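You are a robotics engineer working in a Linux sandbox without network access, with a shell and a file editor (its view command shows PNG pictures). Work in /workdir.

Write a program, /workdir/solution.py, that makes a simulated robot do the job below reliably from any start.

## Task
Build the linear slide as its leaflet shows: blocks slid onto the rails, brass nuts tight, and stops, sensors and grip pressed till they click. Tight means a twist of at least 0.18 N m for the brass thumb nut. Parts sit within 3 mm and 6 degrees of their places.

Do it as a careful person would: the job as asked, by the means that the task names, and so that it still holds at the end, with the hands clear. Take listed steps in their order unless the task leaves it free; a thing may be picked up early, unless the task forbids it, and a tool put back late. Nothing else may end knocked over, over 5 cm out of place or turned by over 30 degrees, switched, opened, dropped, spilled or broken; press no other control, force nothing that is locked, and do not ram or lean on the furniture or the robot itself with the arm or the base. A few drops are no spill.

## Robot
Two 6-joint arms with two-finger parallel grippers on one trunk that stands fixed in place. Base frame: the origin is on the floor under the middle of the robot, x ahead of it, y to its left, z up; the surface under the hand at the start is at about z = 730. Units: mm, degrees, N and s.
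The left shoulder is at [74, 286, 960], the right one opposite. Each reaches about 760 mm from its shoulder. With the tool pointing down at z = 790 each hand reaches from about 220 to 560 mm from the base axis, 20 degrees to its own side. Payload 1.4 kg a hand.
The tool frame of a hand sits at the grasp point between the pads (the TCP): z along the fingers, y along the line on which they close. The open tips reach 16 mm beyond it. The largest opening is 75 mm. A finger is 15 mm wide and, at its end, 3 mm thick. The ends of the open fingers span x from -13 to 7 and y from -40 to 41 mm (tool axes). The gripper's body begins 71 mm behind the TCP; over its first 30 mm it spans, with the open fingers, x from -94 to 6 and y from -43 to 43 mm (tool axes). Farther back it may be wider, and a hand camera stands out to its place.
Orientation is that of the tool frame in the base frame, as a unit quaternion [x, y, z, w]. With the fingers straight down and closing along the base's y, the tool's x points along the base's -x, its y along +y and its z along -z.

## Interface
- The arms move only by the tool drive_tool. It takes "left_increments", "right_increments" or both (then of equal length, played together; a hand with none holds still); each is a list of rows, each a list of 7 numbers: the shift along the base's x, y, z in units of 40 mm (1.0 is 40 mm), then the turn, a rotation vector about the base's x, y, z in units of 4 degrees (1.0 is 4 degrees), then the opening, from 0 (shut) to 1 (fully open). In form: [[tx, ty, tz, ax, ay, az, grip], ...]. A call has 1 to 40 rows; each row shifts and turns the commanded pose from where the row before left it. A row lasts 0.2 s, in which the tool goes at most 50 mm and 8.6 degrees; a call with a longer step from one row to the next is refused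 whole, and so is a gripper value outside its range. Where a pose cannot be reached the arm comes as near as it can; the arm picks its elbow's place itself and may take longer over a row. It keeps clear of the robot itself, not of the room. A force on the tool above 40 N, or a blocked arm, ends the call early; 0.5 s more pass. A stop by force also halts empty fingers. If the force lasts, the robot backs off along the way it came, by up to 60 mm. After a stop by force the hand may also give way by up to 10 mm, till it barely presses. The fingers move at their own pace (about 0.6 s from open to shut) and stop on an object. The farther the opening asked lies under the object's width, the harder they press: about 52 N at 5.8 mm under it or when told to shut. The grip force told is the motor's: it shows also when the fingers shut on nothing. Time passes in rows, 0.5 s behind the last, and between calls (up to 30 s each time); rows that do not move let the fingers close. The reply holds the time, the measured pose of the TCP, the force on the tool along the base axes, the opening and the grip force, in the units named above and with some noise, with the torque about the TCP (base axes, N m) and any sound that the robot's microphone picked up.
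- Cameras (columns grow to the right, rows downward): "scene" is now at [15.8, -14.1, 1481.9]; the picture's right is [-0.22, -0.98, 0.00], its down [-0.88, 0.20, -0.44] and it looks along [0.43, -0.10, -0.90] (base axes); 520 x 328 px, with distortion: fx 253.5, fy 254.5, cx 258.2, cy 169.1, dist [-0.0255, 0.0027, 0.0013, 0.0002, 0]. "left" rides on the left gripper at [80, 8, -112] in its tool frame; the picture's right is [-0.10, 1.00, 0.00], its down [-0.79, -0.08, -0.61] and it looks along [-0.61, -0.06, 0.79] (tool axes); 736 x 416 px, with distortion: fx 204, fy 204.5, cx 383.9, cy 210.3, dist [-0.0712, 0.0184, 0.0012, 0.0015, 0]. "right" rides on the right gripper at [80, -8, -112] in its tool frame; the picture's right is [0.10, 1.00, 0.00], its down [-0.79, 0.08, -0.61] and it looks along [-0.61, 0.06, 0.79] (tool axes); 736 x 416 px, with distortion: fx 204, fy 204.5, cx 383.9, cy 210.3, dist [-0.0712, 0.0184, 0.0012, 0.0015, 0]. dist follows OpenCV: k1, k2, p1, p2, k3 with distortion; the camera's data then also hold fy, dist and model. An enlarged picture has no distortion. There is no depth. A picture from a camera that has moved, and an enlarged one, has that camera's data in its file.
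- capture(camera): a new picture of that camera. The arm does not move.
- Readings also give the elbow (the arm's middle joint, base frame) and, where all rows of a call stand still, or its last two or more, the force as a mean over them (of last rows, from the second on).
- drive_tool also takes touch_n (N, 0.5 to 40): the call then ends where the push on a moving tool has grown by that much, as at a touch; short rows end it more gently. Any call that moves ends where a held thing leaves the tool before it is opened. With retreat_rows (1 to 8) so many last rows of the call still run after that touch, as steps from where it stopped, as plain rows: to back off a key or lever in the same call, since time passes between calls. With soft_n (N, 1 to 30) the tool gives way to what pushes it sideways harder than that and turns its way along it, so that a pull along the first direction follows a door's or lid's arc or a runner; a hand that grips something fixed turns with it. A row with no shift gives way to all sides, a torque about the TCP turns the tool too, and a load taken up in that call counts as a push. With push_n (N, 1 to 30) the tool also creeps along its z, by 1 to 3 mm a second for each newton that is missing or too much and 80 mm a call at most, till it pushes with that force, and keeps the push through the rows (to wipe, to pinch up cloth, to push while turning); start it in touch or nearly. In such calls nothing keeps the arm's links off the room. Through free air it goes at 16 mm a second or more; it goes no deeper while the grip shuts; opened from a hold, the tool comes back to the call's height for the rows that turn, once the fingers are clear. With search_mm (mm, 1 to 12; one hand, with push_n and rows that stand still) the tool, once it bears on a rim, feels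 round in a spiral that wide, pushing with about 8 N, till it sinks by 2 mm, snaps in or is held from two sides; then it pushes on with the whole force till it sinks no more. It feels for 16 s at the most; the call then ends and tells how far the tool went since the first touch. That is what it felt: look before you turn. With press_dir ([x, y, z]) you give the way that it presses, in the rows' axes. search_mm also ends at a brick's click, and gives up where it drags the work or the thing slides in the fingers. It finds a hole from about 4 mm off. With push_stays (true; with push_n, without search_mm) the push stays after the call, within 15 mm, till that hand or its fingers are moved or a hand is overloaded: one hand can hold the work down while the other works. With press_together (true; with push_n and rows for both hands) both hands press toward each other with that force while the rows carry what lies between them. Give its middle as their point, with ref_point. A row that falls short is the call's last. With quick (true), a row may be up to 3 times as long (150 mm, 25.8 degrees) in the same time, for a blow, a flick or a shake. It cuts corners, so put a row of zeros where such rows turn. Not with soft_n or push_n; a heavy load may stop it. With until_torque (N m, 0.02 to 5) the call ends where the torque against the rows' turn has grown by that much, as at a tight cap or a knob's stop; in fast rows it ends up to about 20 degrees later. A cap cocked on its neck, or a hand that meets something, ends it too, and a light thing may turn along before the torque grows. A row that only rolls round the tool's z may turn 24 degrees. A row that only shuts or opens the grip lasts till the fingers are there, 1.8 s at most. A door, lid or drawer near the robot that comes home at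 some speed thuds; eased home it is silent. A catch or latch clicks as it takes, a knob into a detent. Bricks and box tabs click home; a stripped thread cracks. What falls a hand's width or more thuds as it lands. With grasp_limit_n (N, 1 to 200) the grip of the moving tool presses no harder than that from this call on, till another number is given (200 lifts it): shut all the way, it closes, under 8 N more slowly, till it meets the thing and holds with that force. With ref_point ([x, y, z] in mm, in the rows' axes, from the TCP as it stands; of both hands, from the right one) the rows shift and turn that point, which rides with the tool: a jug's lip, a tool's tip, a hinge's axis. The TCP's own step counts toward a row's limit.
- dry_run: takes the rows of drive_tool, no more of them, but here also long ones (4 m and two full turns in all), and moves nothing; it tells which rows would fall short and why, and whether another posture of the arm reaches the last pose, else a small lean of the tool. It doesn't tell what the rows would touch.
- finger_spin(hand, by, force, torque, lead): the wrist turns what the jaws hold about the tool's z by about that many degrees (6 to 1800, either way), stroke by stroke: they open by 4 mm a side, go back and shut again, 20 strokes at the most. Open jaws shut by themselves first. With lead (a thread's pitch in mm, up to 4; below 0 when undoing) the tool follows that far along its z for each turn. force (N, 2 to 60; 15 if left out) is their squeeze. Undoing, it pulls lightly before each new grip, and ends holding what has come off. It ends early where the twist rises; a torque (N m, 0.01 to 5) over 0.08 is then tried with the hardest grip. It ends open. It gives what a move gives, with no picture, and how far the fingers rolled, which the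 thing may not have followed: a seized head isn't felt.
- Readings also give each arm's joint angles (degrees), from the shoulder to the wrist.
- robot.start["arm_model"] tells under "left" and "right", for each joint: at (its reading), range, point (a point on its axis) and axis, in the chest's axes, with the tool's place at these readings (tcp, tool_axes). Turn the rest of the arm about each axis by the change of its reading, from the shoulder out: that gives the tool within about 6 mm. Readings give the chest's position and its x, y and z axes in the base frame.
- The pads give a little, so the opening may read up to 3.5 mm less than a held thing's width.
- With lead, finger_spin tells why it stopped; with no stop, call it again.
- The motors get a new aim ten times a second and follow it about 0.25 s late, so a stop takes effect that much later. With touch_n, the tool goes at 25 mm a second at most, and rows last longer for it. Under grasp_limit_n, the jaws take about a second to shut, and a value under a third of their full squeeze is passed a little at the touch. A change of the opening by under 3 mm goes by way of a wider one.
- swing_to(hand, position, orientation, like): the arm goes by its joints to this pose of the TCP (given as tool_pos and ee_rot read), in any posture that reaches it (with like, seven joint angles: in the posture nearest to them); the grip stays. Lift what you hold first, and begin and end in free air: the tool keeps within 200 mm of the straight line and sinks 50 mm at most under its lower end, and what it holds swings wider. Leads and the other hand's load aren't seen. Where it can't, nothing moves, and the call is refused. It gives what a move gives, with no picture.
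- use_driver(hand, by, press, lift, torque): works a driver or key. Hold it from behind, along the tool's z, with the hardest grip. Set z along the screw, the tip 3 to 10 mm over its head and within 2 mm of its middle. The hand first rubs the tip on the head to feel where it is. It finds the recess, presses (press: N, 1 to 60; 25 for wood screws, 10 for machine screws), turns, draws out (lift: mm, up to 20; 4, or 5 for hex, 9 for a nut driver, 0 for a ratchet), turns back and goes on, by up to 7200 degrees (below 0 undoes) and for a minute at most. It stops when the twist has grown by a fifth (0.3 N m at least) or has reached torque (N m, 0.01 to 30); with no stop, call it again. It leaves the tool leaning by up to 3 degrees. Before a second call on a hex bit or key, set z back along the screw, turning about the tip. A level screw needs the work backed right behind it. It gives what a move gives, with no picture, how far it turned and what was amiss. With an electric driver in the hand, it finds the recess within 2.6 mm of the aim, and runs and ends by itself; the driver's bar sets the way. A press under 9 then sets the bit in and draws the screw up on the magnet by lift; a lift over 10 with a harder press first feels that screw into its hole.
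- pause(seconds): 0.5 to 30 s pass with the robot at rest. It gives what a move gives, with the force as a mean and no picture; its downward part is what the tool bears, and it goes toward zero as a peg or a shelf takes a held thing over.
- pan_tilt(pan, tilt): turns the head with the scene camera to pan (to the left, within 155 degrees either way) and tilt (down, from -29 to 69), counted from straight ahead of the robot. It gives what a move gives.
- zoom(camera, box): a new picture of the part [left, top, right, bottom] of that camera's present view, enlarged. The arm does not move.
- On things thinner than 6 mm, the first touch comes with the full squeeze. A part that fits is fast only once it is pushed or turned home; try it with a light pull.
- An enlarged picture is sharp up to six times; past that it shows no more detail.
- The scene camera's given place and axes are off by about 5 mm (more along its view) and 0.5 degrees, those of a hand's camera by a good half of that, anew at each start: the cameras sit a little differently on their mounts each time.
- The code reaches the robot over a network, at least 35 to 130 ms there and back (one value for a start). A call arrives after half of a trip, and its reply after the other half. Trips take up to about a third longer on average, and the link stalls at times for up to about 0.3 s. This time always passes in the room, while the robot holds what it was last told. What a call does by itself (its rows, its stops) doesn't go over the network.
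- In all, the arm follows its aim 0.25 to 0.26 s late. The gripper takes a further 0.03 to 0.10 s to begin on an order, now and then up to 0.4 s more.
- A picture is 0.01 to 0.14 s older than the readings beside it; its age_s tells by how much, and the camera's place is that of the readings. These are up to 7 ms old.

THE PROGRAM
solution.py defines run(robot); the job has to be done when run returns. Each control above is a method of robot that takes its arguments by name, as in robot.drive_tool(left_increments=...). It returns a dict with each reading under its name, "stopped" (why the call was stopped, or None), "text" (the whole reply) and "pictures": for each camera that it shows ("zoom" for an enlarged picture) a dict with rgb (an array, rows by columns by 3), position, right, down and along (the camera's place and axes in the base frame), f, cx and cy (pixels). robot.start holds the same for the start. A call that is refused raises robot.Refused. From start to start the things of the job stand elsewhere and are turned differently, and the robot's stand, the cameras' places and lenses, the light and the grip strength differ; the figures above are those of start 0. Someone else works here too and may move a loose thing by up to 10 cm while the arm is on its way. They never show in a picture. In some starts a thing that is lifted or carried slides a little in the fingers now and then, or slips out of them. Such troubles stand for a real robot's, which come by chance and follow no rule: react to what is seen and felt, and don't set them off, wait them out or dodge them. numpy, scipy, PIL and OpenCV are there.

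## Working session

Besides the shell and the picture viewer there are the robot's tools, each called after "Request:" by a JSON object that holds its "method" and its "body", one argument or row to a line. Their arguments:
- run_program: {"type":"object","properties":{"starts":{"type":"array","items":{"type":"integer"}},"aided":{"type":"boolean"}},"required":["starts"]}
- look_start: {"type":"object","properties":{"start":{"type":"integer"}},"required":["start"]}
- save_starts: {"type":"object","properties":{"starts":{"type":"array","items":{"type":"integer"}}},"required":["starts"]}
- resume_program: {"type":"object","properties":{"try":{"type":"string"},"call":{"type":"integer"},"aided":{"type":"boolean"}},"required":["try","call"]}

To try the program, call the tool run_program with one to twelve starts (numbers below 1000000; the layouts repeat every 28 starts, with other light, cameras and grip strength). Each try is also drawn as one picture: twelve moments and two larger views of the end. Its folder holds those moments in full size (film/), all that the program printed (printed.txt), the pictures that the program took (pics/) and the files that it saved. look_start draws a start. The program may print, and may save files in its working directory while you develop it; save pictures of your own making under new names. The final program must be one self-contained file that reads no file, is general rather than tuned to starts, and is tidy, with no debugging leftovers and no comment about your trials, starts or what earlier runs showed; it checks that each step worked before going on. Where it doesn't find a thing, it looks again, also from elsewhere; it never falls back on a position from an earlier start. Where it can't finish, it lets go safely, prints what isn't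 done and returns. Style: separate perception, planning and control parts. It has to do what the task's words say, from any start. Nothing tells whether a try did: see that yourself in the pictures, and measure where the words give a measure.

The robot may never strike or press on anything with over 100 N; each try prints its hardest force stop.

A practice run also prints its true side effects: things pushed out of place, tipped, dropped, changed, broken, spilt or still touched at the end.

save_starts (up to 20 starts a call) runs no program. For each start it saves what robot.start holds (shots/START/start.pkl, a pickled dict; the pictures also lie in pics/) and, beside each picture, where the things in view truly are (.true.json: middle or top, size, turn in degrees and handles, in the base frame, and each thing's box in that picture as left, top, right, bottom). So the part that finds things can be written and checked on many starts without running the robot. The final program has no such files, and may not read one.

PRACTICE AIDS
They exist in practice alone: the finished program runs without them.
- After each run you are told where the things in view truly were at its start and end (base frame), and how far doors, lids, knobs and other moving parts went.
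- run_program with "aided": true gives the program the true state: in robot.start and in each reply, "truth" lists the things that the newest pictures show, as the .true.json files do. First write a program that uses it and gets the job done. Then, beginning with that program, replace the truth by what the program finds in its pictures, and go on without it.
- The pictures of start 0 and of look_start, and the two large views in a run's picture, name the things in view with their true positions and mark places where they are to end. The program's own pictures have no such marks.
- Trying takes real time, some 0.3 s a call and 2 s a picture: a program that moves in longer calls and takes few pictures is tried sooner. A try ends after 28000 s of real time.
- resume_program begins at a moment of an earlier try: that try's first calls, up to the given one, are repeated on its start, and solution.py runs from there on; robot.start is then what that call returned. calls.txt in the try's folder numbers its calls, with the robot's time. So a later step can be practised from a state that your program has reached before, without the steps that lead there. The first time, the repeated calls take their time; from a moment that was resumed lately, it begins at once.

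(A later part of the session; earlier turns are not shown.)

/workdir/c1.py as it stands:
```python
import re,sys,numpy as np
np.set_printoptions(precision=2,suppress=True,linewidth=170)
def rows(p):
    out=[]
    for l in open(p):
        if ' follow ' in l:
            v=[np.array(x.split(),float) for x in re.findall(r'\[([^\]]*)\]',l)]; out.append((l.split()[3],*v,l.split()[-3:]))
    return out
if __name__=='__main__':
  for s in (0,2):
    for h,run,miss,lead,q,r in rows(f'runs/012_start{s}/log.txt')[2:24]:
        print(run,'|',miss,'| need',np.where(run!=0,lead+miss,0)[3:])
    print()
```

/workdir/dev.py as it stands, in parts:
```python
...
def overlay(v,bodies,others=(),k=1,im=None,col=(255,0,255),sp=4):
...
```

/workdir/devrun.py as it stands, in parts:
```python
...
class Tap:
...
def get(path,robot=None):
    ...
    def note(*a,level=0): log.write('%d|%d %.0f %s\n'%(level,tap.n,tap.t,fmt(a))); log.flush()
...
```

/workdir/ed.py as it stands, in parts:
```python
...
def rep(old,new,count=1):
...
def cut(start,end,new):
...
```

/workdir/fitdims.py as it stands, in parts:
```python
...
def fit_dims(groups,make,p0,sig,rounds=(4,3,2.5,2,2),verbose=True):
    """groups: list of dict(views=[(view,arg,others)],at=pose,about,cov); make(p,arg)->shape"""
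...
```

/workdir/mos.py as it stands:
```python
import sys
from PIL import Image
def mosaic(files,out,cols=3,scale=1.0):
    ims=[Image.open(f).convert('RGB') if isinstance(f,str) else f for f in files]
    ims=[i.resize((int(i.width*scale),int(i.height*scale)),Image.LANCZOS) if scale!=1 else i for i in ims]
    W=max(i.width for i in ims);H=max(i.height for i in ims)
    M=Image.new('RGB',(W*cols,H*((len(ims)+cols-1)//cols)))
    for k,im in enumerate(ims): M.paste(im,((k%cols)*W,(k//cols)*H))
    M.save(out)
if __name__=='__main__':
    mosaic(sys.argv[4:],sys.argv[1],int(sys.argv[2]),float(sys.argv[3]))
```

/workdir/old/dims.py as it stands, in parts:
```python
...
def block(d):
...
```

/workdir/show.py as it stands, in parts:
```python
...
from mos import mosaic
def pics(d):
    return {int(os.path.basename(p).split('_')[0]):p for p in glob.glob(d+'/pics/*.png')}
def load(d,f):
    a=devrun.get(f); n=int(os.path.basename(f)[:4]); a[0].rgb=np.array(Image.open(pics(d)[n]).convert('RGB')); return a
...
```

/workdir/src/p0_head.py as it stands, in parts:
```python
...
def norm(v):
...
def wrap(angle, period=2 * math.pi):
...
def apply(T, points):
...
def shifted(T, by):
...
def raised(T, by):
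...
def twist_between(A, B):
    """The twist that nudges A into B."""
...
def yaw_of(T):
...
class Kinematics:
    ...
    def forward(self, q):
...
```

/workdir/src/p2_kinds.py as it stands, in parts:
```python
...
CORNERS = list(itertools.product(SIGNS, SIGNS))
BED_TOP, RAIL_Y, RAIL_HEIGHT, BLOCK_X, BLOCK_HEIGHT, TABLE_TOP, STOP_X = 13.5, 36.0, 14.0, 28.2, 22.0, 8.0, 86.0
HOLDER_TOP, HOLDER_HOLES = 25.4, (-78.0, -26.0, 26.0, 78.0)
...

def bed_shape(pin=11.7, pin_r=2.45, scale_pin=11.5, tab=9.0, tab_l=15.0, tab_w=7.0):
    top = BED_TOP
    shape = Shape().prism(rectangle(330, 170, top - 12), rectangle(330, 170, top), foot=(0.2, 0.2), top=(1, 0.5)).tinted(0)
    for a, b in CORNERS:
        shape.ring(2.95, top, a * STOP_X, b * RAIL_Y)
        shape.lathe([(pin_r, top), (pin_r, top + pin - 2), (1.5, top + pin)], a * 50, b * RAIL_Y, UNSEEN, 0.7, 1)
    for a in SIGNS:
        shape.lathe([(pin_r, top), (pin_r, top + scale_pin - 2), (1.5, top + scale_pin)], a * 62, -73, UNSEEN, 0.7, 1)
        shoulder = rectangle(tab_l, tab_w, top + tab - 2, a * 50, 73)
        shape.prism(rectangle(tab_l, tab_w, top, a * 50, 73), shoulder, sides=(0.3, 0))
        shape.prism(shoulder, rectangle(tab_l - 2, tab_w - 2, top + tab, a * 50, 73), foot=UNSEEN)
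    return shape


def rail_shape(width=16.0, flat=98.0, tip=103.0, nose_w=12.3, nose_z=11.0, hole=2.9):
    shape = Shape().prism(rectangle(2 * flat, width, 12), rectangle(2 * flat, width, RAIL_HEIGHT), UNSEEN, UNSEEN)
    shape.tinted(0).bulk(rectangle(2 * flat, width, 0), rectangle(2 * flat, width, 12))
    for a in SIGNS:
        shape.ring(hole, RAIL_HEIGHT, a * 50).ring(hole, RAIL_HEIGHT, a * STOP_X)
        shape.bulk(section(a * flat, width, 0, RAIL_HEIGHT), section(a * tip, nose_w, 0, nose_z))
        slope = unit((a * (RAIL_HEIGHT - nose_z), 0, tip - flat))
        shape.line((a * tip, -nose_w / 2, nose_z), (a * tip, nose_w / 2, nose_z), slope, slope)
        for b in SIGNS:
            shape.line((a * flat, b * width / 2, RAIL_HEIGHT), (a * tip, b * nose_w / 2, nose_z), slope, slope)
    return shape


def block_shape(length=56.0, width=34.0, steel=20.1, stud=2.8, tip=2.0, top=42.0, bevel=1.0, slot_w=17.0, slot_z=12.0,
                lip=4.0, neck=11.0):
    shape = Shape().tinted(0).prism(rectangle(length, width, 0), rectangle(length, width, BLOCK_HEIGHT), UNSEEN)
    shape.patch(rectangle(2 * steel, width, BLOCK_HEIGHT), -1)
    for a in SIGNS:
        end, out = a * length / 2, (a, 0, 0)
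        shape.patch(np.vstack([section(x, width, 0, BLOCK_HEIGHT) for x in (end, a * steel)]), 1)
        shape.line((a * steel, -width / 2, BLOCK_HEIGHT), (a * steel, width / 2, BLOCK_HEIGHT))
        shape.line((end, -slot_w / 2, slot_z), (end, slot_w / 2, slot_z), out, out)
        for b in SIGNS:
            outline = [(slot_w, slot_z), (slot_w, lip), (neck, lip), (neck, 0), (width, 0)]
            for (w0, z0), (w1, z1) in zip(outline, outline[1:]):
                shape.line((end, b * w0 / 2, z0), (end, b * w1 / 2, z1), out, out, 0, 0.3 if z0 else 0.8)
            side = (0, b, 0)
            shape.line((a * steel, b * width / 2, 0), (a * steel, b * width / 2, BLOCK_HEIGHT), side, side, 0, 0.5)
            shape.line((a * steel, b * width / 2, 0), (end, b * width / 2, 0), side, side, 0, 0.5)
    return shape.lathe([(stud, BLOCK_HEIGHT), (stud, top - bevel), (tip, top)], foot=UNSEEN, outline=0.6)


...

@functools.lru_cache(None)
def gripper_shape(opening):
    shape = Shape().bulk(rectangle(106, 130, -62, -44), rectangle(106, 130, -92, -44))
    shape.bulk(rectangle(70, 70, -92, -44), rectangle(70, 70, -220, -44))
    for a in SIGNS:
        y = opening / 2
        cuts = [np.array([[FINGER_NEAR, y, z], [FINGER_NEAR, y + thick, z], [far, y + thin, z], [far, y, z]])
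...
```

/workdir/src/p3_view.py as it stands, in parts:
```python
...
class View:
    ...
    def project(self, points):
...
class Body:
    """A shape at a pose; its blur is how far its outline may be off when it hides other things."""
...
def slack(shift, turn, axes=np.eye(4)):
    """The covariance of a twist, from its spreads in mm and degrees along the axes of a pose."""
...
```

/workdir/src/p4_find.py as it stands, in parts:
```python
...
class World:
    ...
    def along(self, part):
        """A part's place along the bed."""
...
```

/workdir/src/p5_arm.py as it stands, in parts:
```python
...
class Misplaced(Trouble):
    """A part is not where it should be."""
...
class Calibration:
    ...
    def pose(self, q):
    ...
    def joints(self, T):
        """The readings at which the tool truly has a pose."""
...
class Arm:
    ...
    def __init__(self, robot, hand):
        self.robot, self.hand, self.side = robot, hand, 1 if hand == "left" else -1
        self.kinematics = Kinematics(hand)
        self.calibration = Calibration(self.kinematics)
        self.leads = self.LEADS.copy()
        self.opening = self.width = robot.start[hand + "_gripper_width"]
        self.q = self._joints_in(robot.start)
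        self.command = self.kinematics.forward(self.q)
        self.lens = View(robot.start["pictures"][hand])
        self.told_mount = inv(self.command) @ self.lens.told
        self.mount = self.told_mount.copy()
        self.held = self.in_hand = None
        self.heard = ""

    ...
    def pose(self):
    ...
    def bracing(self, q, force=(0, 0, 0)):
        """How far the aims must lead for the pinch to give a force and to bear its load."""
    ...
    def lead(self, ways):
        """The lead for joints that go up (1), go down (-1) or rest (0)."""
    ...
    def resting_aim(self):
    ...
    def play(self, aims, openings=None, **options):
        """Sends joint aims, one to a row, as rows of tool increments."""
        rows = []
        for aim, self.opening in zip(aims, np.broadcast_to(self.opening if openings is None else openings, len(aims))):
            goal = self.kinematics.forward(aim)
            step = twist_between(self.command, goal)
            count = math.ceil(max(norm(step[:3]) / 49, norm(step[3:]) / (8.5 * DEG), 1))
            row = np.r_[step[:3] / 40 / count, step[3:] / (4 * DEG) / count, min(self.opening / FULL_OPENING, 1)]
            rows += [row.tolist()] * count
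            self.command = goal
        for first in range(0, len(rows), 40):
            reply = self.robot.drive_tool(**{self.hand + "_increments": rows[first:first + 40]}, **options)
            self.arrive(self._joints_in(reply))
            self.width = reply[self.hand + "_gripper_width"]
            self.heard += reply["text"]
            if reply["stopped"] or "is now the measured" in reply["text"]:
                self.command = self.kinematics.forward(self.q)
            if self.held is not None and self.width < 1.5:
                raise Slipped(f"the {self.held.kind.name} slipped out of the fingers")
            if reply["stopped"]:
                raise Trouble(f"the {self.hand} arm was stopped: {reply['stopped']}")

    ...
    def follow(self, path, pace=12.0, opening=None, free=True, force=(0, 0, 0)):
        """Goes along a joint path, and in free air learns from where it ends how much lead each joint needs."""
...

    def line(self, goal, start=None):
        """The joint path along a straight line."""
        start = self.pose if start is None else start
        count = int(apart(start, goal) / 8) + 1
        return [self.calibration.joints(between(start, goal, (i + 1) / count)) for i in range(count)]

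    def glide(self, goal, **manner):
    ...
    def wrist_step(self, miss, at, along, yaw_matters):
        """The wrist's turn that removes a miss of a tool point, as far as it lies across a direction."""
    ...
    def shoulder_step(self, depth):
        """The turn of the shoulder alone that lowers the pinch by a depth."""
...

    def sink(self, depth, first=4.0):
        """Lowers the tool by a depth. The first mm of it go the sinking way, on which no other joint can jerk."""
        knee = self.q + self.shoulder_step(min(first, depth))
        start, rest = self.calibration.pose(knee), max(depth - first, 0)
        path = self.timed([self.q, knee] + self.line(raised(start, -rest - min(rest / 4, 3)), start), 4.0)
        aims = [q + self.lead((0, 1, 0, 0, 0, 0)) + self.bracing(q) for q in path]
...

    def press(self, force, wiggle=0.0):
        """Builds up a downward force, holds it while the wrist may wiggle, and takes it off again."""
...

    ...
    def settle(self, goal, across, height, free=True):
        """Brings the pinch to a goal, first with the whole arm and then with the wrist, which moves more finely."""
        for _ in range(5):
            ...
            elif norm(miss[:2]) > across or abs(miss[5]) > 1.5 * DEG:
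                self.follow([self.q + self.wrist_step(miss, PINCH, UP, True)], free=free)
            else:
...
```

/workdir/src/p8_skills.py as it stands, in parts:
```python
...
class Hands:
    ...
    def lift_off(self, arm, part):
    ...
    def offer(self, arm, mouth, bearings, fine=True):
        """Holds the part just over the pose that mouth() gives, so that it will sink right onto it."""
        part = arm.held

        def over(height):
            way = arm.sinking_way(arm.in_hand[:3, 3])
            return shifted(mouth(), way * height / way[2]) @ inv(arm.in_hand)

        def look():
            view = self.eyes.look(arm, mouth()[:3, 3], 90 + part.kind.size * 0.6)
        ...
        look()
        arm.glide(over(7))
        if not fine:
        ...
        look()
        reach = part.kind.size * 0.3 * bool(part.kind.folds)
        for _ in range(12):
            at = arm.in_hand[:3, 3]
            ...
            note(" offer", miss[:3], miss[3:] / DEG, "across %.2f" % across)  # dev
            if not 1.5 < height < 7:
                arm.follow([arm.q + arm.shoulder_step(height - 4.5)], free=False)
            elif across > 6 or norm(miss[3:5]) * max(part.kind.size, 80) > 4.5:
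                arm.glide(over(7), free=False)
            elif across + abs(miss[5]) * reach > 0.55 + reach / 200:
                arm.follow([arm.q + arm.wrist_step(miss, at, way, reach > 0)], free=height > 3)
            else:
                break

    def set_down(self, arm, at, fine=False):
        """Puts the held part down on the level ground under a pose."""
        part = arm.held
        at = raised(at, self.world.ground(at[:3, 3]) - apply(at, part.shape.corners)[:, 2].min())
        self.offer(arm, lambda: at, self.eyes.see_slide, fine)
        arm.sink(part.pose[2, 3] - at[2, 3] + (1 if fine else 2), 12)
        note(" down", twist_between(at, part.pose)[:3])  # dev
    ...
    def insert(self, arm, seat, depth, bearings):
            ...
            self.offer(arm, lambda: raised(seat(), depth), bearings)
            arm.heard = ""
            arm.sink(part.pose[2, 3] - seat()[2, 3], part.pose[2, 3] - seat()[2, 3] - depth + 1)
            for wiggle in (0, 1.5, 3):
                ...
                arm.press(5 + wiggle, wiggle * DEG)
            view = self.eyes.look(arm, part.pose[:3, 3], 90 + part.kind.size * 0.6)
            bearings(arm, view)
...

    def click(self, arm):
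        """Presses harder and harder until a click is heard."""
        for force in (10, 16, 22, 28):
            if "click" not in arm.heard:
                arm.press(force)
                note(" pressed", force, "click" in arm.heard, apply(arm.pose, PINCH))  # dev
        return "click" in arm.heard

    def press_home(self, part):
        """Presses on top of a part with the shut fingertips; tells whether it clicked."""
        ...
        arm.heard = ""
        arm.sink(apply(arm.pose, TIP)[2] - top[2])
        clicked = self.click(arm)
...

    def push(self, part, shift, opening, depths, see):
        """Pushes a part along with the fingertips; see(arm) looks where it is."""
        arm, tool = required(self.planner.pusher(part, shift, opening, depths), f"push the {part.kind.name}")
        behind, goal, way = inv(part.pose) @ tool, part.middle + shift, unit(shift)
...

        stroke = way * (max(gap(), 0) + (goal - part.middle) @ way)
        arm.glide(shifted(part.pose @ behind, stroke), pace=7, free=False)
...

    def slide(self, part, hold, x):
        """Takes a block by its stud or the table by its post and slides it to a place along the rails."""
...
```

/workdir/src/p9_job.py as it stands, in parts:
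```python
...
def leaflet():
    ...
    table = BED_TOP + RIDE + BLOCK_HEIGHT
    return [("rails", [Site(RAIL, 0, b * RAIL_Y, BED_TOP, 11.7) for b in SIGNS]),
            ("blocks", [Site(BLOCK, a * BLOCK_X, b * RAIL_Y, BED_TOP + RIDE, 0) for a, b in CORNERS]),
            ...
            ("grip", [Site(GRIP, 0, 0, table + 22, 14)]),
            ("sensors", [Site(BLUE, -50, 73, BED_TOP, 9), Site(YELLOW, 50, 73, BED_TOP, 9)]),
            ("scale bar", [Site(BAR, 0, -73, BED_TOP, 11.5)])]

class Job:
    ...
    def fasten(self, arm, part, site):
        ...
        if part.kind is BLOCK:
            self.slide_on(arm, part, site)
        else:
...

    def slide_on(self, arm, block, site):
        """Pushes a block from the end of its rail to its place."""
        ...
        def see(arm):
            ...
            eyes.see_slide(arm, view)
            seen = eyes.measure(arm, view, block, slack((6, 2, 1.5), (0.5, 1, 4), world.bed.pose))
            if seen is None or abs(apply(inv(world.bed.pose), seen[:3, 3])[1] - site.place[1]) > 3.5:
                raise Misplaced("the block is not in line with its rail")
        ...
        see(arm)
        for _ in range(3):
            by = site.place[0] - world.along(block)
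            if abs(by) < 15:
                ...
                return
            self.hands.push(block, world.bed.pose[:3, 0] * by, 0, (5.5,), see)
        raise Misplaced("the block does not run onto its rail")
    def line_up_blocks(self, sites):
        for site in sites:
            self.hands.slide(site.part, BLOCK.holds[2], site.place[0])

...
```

```bash
cd /workdir; export OMP_NUM_THREADS=1; python3 - <<'EOF'
s=open('show.py').read()
a=s.index('def pics');b=s.index('def load')
s=s[:a]+'''@functools.lru_cache(None)
def pics(d):
    P=sorted((int(os.path.basename(p).split('_')[0]),p) for p in glob.glob(d+'/pics/*.png')); P=[p for n,p in P if n]
    C=[int(l.split()[0]) for l in open(d+'/calls.txt') if l.split()[3] in('zoom','capture')]
    return dict(zip(C[::-1],P[::-1]))
'''+s[b:]
open('show.py','w').write(s)
EOF
tail -1 runs/014_start2/calls.txt; python3 show.py 014_start2 133 144 181 365 382 424 && echo ok
```

```text
511 749.4 s drive_tool
ok
```

View /workdir/tmp/m.png

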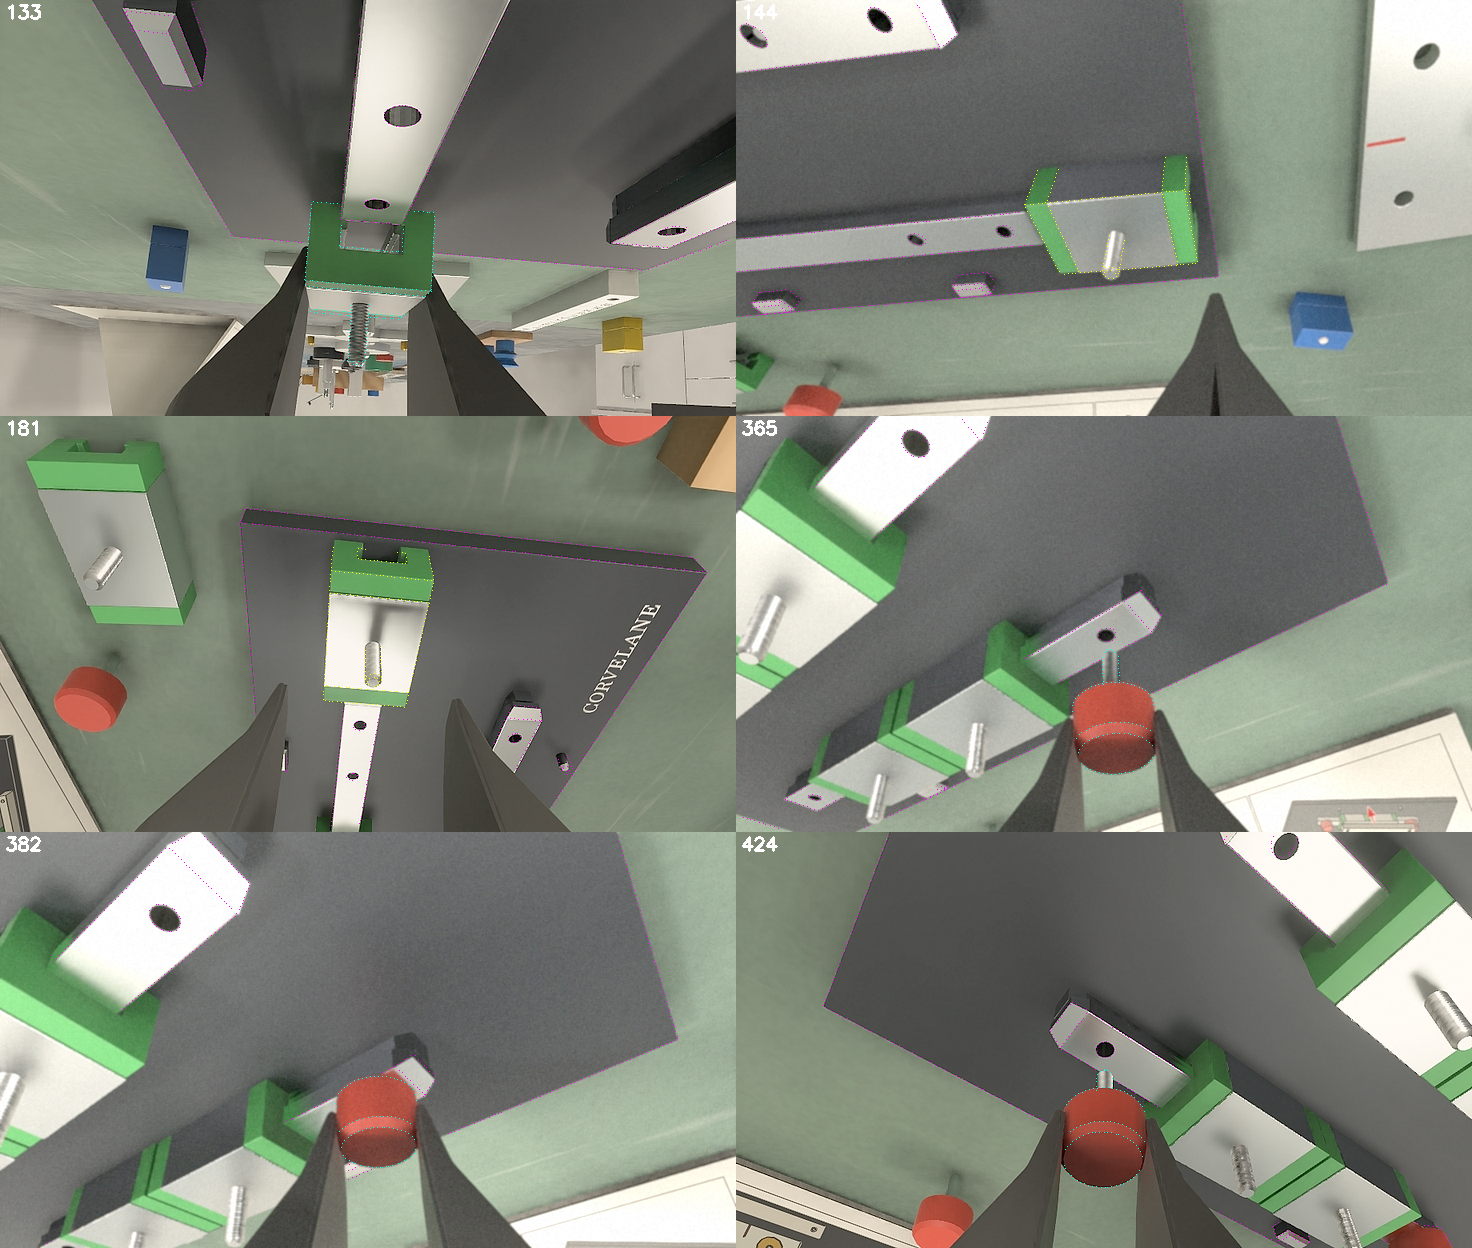

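```bash
cd /workdir; export OMP_NUM_THREADS=1; cat > c5.py <<'EOF'
from fitdims import *
import show,devrun,inspect,random
def collect(dirs,kind,tags=('see','held','measure'),n=24):
    G=[]
    F=[(d,f) for d in dirs for f in sorted(glob.glob(d+'/v/0*_*.pkl')+glob.glob(d+'/v/1*_*.pkl')) if f.split('_')[-1][:-4] in tags]
    random.seed(0);random.shuffle(F)
    for d,f in F:
        a=devrun.get(f)
        if a[1][0].kind is kind and len(a[1])<12:
            a=show.load(d,f);t=a[1][0]
            G.append(dict(views=[(a[0],0,a[1][1:]+a[2]+[Body(gripper_shape(round(a[4])),a[3],1.5)])],at=t.pose,about=t.middle,cov=slack(2,1),f=f))
            if len(G)>=n: break
    return G
def go(dirs,kind,fn,fixed,**k):
    sp=inspect.signature(fn).parameters;names=[n for n in sp if n not in fixed];p0=[sp[n].default for n in names]
    G=collect(dirs,kind,**k)
    p,sd=fit_dims(G,lambda p,_:fn(**dict(zip(names,p))),p0,[1.5]*len(p0),(6,5,4,3,2.5,2,2))
    print(kind.name,' '.join('%s %.2f>%.2f(%.2f)'%x for x in zip(names,p0,p,sd)))
K=dict(bed=(BED,bed_shape,()),rail=(RAIL,rail_shape,()),block=(BLOCK,block_shape,('length',)),stop=(STOP,stop_shape,('top',)),table=(TABLE,table_shape,('length',)),nut=(NUT,nut_shape,('radius',)),grip=(GRIP,grip_shape,('radius',)),blue=(BLUE,sensor_shape,('length',)),yellow=(YELLOW,sensor_shape,('length',)),bar=(BAR,bar_shape,('length',)))
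if __name__=='__main__':
    for n in sys.argv[2:]: go(glob.glob('runs/'+sys.argv[1]),*K[n])
EOF
python3 - <<'EOF'
from ed import *
rep('tab_w=7.0):','tab_w=7.0, plate=12.0):');rep('top - 12)','top - plate)')
EOF
python3 c5.py 014_start2 bed rail block stop
```

```text
support 0.95 24
bed pin 11.70>11.30(0.20) pin_r 2.45>2.18(0.05) scale_pin 11.50>10.72(0.14) tab 9.00>8.31(0.10) tab_l 15.00>15.21(0.17) tab_w 7.00>7.02(0.10) plate 12.00>11.77(0.13)
support 0.97 20
rail width 16.00>15.94(0.05) flat 98.00>97.73(0.10) tip 103.00>103.24(1.46) nose_w 12.30>12.64(1.42) nose_z 11.00>11.07(1.50) hole 2.90>2.87(0.02)
support 0.86 24
block width 34.00>33.91(0.06) steel 20.10>20.12(0.03) stud 2.80>2.82(0.05) tip 2.00>1.98(0.09) top 42.00>42.56(0.12) bevel 1.00>1.41(0.18) slot_w 17.00>17.32(0.26) slot_z 12.00>12.60(0.07) lip 4.00>4.04(0.31) neck 11.00>12.98(0.40)
support 0.94 24
stop pin 2.50>2.55(0.07) tip 1.70>1.54(0.37) point 1.50>1.54(0.27) head 11.90>11.91(0.04) neck 22.00>21.95(0.08) bevel 2.50>2.38(0.07) rim 10.50>10.45(0.05)
```

```bash
cd /workdir; export OMP_NUM_THREADS=1; cat > crop.py <<'EOF'
"""crop.py run n,x,y,half ... : enlarged crops with overlays"""
from show import *
d=glob.glob('runs/'+sys.argv[1])[0]; ims=[]
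for s in sys.argv[2:]:
    n,x,y,h=map(int,s.split(','));k=int(240/h)
    im=np.array(Image.open(pics(d)[n]).convert('RGB')); im=cv2.resize((255*(im/255.)**.7).astype(np.uint8),None,fx=k,fy=k,interpolation=cv2.INTER_CUBIC)
    for f in glob.glob(d+'/v/%04d_*.pkl'%n):
        a=load(d,f); overlay(a[0],a[1],a[2]+[Body(gripper_shape(round(a[4])),a[3])],k=k,im=im,sp=5,col=(0,255,255) if 'held' in f else (0,0,255) if 'meas' in f else (255,0,255))
        if x<0 and len(a[1])==1 and a[1][0].kind is not BED: x,y=a[0].project(a[1][0].middle).astype(int)
    ims.append(Image.fromarray(im).crop(((x-h)*k,(y-h)*k,(x+h)*k,(y+h)*k)))
mosaic(ims,'tmp/m.png',min(len(ims),3))
EOF
python3 crop.py 014_start2 133,370,285,80 382,200,60,60 133,640,215,48
```

```text
(no output)
```

View /workdir/tmp/m.png

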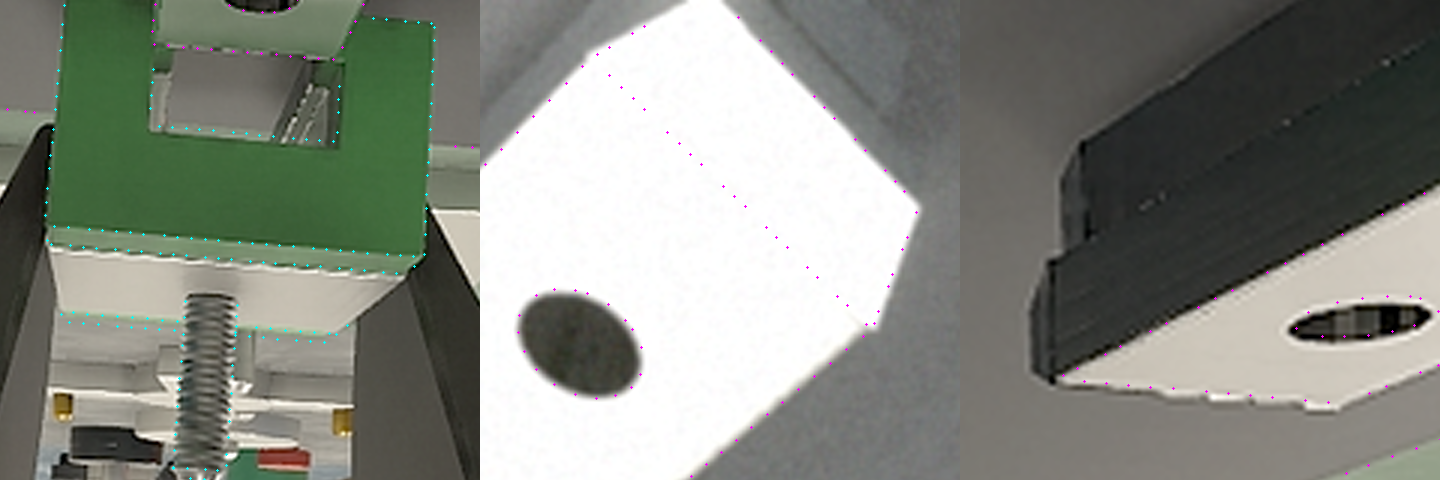

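```bash
cd /workdir; export OMP_NUM_THREADS=1; cat > e5.py <<'EOF'
from ed import *
rep('= 13.5, 36.0, 14.0, 28.2,','= 14.0, 36.0, 14.0, 28.2,')
rep('pin=11.7, pin_r=2.45, scale_pin=11.5, tab=9.0','pin=11.0, pin_r=2.4, scale_pin=11.0, tab=8.2')
rep('flat=98.0','flat=97.8');rep('slot_w=17.0, slot_z=12.0','slot_w=17.2, slot_z=12.6');rep('neck=11.0','neck=13.0')
rep('BED_TOP, 11.7)','BED_TOP, 11)');rep('BED_TOP, 11.5)','BED_TOP, 11)');rep('BED_TOP, 9)','BED_TOP, 8)',2)
cut('    def click(self, arm)','    def press_home','''    def click(self, arm):
        """Presses harder and harder until a click is heard."""
        for force in (10, 15, 20):
            if not arm.clicked:
                arm.press(force)
                note(" pressed", force, arm.clicked, apply(arm.pose, PINCH))  # dev
        return arm.clicked

''')
rep('arm.heard = ""','arm.clicked = False',2)
rep('self.heard = ""','self.aim, self.clicked = self.q, False')
rep('''            self.heard += reply["text"]
''','''            sounds = reply["text"].partition("heard:")[2].partition("\\n")[0]
            self.clicked = (self.clicked or "snap" in sounds or "click" in sounds) and "pop" not in sounds
            sounds and note("HEARD", sounds)  # dev
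''')
rep('''                self.command = self.kinematics.forward(self.q)
            if self.held''','''                self.aim, self.command = self.q, self.kinematics.forward(self.q)
            if self.held''')
rep('''            self.command = goal
''','''            self.aim, self.command = aim, goal
''')
rep('''    def line(self, goal, start=None):''','''    def trim(self, step, loaded=False):
        """A small step of some joints. One that has stuck gets more lead; if loaded, the others keep up their push."""
        rest = self.aim if loaded else self.resting_aim()
        fresh = self.q + self.lead(np.sign(step)) + self.bracing(self.q)
        kept = np.where(step > 0, np.maximum(fresh, self.aim), np.minimum(fresh, self.aim))
        aim, goal = np.where(np.abs(step) < self.LEAST_STEP, rest, kept + step), self.q + step
        self.play([aim - step / 4, aim, aim])
        note("trim", self.hand[0], step / DEG, (goal - self.q) / DEG, (kept - fresh) / DEG, level=1)  # dev

    def line(self, goal, start=None):''')
rep('self.follow([self.q + self.wrist_step(miss, PINCH, UP, True)], free=free)','self.trim(self.wrist_step(miss, PINCH, UP, True), loaded=not free)')
cut('    def sink(self, depth','    def press(','''    def dip(self, depth):
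        """Lowers the tool along the sinking way, on which no other joint can jerk it aside."""
        self.follow([self.q + self.shoulder_step(depth)], pace=4.0, free=False)

''')
cut('            if not 1.5 < height < 7:','    def set_down','''            if across > 6 or norm(miss[3:5]) * max(part.kind.size, 80) > 4.5:
                arm.glide(over(8), free=False)
            elif not 1.5 < height < 9:
                arm.trim(arm.shoulder_step(height - 4.5))
            elif across + abs(miss[5]) * reach > 0.55 + reach / 200:
                arm.trim(arm.wrist_step(miss, at, way, reach > 0))
            else:
                break

''')
rep('arm.glide(over(7))','arm.glide(over(6))')
rep('arm.sink(part.pose[2, 3] - at[2, 3] + (1 if fine else 2), 12)','arm.dip(part.pose[2, 3] - at[2, 3] + 2)')
cut('            arm.sink(part.pose[2, 3] - seat()','            view = self.eyes.look(arm, part.pose[:3, 3]','''            arm.dip(left() - depth + 5)
            note(" dipped", twist_between(raised(seat(), depth), part.pose)[:3])  # dev
            arm.glide(raised(arm.pose, -left() - 1), pace=6.0, free=False)
            for wiggle in (0, 2):
                note(" sunk", twist_between(seat(), part.pose)[:3], wiggle)  # dev
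                if arm.clicked or not 2 < left() < depth - 1.5:
                    break
                arm.press(6, wiggle * DEG)
''')
rep('''        part = arm.held
        for _ in range(5):
            self.offer''','''        part = arm.held

        def left():
            return part.pose[2, 3] - seat()[2, 3]

        for _ in range(5):
            self.offer''')
rep('arm.sink(apply(arm.pose, TIP)[2] - top[2])','arm.dip(apply(arm.pose, TIP)[2] - top[2] + 1)')
cut('        stroke = way * (max(gap()','    def slide(self','''        arm.glide(shifted(part.pose @ behind, way * (max(gap(), 0) + (goal - part.middle) @ way)), pace=8.0, free=False)
        part.pose = shifted(part.pose, -way * min(gap(), 0))
        note(" pushed", goal - part.middle, "tip z", apply(arm.pose, TIP)[2] - part.pose[2, 3])  # dev
        for _ in range(5 if fine else 0):
            by = (goal - part.middle) @ way if see(arm) else 0
            if not 0.6 < by < 20:
                break
            by, before = by * 0.85, apply(arm.pose, TIP)
            arm.trim(arm.wrist_step(np.r_[way * by, 0, 0, 0], TIP, UP, False), loaded=True)
            part.pose = shifted(part.pose, way * max((apply(arm.pose, TIP) - before) @ way, 0))
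        arm.glide(shifted(arm.pose, 6 * UP - 10 * way), free=False)
        self.lift_off(arm, part)
        if not see(arm):
            raise Misplaced(f"the {part.kind.name} did not go where it was pushed")

''')
rep('def push(self, part, shift, opening, depths, see):','def push(self, part, shift, opening, depths, see, fine=False):')
rep('''        see(arm)
        arm.settle(raised(part.pose @ behind''','''        if not see(arm):
            raise Misplaced(f"the {part.kind.name} is not where it was seen")
        arm.settle(raised(part.pose @ behind''')
cut('''            if seen is None or abs(apply(inv(world.bed.pose), seen''','''        for _ in range(3):
            by = site''','''            block.pose = block.pose if seen is None else seen
            note(" block", (inv(world.bed.pose) @ block.pose)[:3, 3], wrap(yaw_of(inv(world.bed.pose) @ block.pose), math.pi) / DEG)  # dev
            return seen is not None and abs(apply(inv(world.bed.pose), block.middle)[1] - site.place[1]) < 3.5

''')
rep('0, (5.5,), see)','0, (5.5,), see, fine=True)')
rep('def slide_on(self, arm, block, site)','def slide_on(self, block, site)');rep('self.slide_on(arm, part, site)','self.slide_on(part, site)')
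rep('slack((6, 2, 1.5), (0.5, 1, 4), world.bed.pose)','slack((6, 2, 1), (0.5, 1, 4), world.bed.pose)')
rep('''            self.hands.slide(site.part, BLOCK.holds[2], site.place[0])''','''            if abs(self.world.along(site.part) - site.place[0]) > 0.9:
                self.hands.slide(site.part, BLOCK.holds[2], site.place[0])''')
rep('''        reach = part.kind.size * 0.3 * bool(part.kind.folds)
''','''        reach = part.kind.size * 0.3 * bool(part.kind.folds)
''')
EOF
python3 e5.py; cat > c6.py <<'EOF'
from c1 import *
import glob,collections
D=collections.defaultdict(list)
for f in glob.glob('runs/'+sys.argv[1]+'/log.txt'):
    for l in open(f):
        if ' follow ' in l:
            v=[np.array(x.split(),float) for x in re.findall(r'\[([^\]]*)\]',l)]; r=l.split(']')[-1].split()
            if r[1]=='True' or v[0][1]<-2: D[r[2]].append(np.where(np.abs(v[0])>1,v[1]+v[2]-np.where(v[0]>0,[.45,1.35,1.05,.95,.75,.85],[-.45,-1.9,-1.05,-.95,-.75,-.85]),np.nan))
for k,v in D.items(): print(k,len(v),np.nanmedian(v,0),np.nanstd(v,0))
EOF
python3 c6.py 014_start2
```

```text
None 113 [ 0.14  0.12 -0.26 -0.03 -0.07 -0.08] [0.25 0.39 0.51 0.36 0.17 0.22]
rail 10 [ 0.01  0.49 -0.25  0.03  0.15  0.14] [0.26 0.38 0.52 0.34 0.02 0.08]
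block 23 [-0.17 -0.23 -0.63 -0.41  0.28  0.03] [0.13 0.41 0.65 0.33 0.3  0.11]
stop 21 [-0.11  0.39 -0.58  0.07 -0.12 -0.11] [0.65 0.65 0.31 0.4  0.08 0.43]
```

Request:
{"method": "run_program", "body": {
  "starts": [2,12]
}}

```text
start 2: the program ran to its end; ended at 1036 s after 608 calls; force stops 0; side effects: none; picture: runs/015_start2/film.png
truly, at the start (base frame, mm): slide bed middle [455.0, -22.0, 742.0], turned -90.0 degrees; slide rail middle [299.0, 40.0, 737.0], turned -86.0 degrees; slide rail middle [254.0, 23.0, 737.0], turned -94.0 degrees; runner block middle [582.0, -175.0, 751.0], turned 94.0 degrees; runner block middle [534.0, -275.0, 751.0], turned -10.0 degrees; runner block middle [651.0, -352.0, 751.0], turned 141.0 degrees; runner block middle [446.0, -349.0, 751.0], turned -95.0 degrees; slide table middle [477.0, 258.0, 748.0], turned -175.0 degrees; white scale bar middle [346.0, 261.0, 737.0], turned -88.0 degrees; brass thumb nut middle [233.0, -147.0, 737.0], turned -141.0 degrees; red end stop middle [606.0, -112.0, 749.0], turned -149.0 degrees; brass thumb nut middle [433.0, -288.0, 737.0], turned -101.0 degrees; red end stop middle [305.0, -167.0, 749.0], turned 138.0 degrees; brass thumb nut middle [316.0, -353.0, 737.0], turned -174.0 degrees; red end stop middle [283.0, -230.0, 749.0], turned -145.0 degrees; brass thumb nut middle [525.0, -378.0, 737.0], turned -163.0 degrees
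truly, at the end (base frame, mm): slide bed middle [455.0, -22.0, 742.0], turned -90.0 degrees; slide rail middle [419.0, -22.0, 751.0], turned -90.0 degrees; slide rail middle [492.0, -22.0, 751.0], turned -90.0 degrees; runner block middle [420.0, -50.0, 767.0], turned 90.0 degrees; runner block middle [492.0, -52.0, 767.0], turned 90.0 degrees; runner block middle [420.0, 6.0, 767.0], turned -90.0 degrees; runner block middle [492.0, 5.0, 767.0], turned 90.0 degrees; slide table middle [456.0, -23.0, 786.0], turned 89.0 degrees; white scale bar middle [346.0, 261.0, 737.0], turned -88.0 degrees; brass thumb nut middle [438.0, 28.0, 783.0], turned -159.0 degrees; red end stop middle [419.0, -108.0, 755.0], turned -105.0 degrees; brass thumb nut middle [433.0, -288.0, 737.0], turned -101.0 degrees; red end stop middle [491.0, 64.0, 755.0], turned 167.0 degrees; brass thumb nut middle [316.0, -353.0, 737.0], turned -174.0 degrees; red end stop middle [491.0, -108.0, 755.0], turned -131.0 degrees; brass thumb nut middle [525.0, -378.0, 737.0], turned -163.0 degrees
Stopped: the left arm was stopped: stopped in row 2 (left hand): the held thing left the tool; the commanded pose is now the measured one
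calls 608 sim 1036 real 770

start 12: the program ran to its end; ended at 111 s after 84 calls; force stops 0; side effects: none; picture: runs/015_start12/film.png
truly, at the start (base frame, mm): slide bed middle [505.0, 128.0, 742.0], turned -90.0 degrees; slide rail middle [377.0, 194.0, 737.0], turned -94.0 degrees; slide rail middle [319.0, 188.0, 737.0], turned -93.0 degrees; runner block middle [628.0, -93.0, 751.0], turned 83.0 degrees; runner block middle [678.0, -210.0, 751.0], turned -74.0 degrees; runner block middle [540.0, -112.0, 751.0], turned 62.0 degrees; runner block middle [509.0, -212.0, 751.0], turned -96.0 degrees; slide table middle [524.0, 402.0, 748.0], turned 1.0 degrees; white scale bar middle [422.0, 507.0, 737.0], turned -15.0 degrees; brass thumb nut middle [347.0, -126.0, 737.0], turned -37.0 degrees; red end stop middle [628.0, 110.0, 749.0], turned 38.0 degrees; brass thumb nut middle [302.0, -175.0, 737.0], turned -164.0 degrees; red end stop middle [361.0, -68.0, 749.0], turned 37.0 degrees; brass thumb nut middle [333.0, 5.0, 737.0], turned 25.0 degrees; red end stop middle [585.0, -246.0, 749.0], turned -116.0 degrees; brass thumb nut middle [283.0, -119.0, 737.0], turned -41.0 degrees
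truly, at the end (base frame, mm): slide bed middle [505.0, 128.0, 742.0], turned -90.0 degrees; slide rail middle [469.0, 128.0, 751.0], turned -90.0 degrees; slide rail middle [541.0, 129.0, 751.0], turned -90.0 degrees; runner block middle [628.0, -93.0, 751.0], turned 83.0 degrees; runner block middle [678.0, -210.0, 751.0], turned -74.0 degrees; runner block middle [540.0, -112.0, 751.0], turned 62.0 degrees; runner block middle [509.0, -212.0, 751.0], turned -96.0 degrees; slide table middle [524.0, 402.0, 748.0], turned 1.0 degrees; white scale bar middle [422.0, 507.0, 737.0], turned -15.0 degrees; brass thumb nut middle [347.0, -126.0, 737.0], turned -37.0 degrees; red end stop middle [628.0, 110.0, 749.0], turned 38.0 degrees; brass thumb nut middle [302.0, -175.0, 737.0], turned -164.0 degrees; red end stop middle [361.0, -68.0, 749.0], turned 37.0 degrees; brass thumb nut middle [333.0, 5.0, 737.0], turned 25.0 degrees; red end stop middle [585.0, -246.0, 749.0], turned -116.0 degrees; brass thumb nut middle [283.0, -119.0, 737.0], turned -41.0 degrees
Stopped: the left arm was stopped: stopped in row 6 (left hand): the arm was blocked; the commanded pose is now the measured one
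calls 84 sim 110 real 75
```

```bash
cd /workdir && ls && wc -l src/*.py && ls runs | tail -20 && cat L && cat solution.py
```

```text
L
__pycache__
b10.py
c1.py
c2.py
c3.py
c4.py
c5.py
c6.py
crop.py
dev.py
devrun.py
e1.py
e2.py
e3.py
e4.py
e5.py
ed.py
exp.py
fitdims.py
mos.py
old
pics
plot.py
runs
shots
show.py
sol_dev.py
solution.py
src
start0
tmp
   201 src/p0_head.py
   133 src/p1_shapes.py
   200 src/p2_kinds.py
   229 src/p3_view.py
   366 src/p4_find.py
   274 src/p5_arm.py
   196 src/p6_eyes.py
   245 src/p7_plan.py
   247 src/p8_skills.py
   195 src/p9_job.py
  2286 total
011_start0
011_start1
011_start10
011_start11
011_start2
011_start3
011_start4
011_start5
011_start6
011_start7
011_start8
011_start9
012_start0
012_start1
012_start2
012_start3
013_start2
014_start2
015_start12
015_start2
#!/bin/bash
# L run from to [pattern]
f=$(ls -d runs/$1)/log.txt
grep '^0|' $f | awk -F'[| ]' -v a=$2 -v b=$3 '$2>=a && $2<=b' | cut -c3- | grep -E "${4:-.}" | sed -E 's/ +/ /g; s/\[ /[/g; s/ \]/]/g; s/([0-9]\.[0-9])[0-9]([] ])/\1\2/3g'
import sys; sys.path.insert(0,'/workdir')
import dev,devrun,os
def run(robot):
    f='/workdir/tmp/resume.txt'
    if robot.start['time']>0 and os.path.exists(f):
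        p=open(f).read().strip(); devrun.go(robot,lambda r:devrun.get(p,r).build(),int(p[-8:-4]))
    else: devrun.go(robot,dev.run)
```

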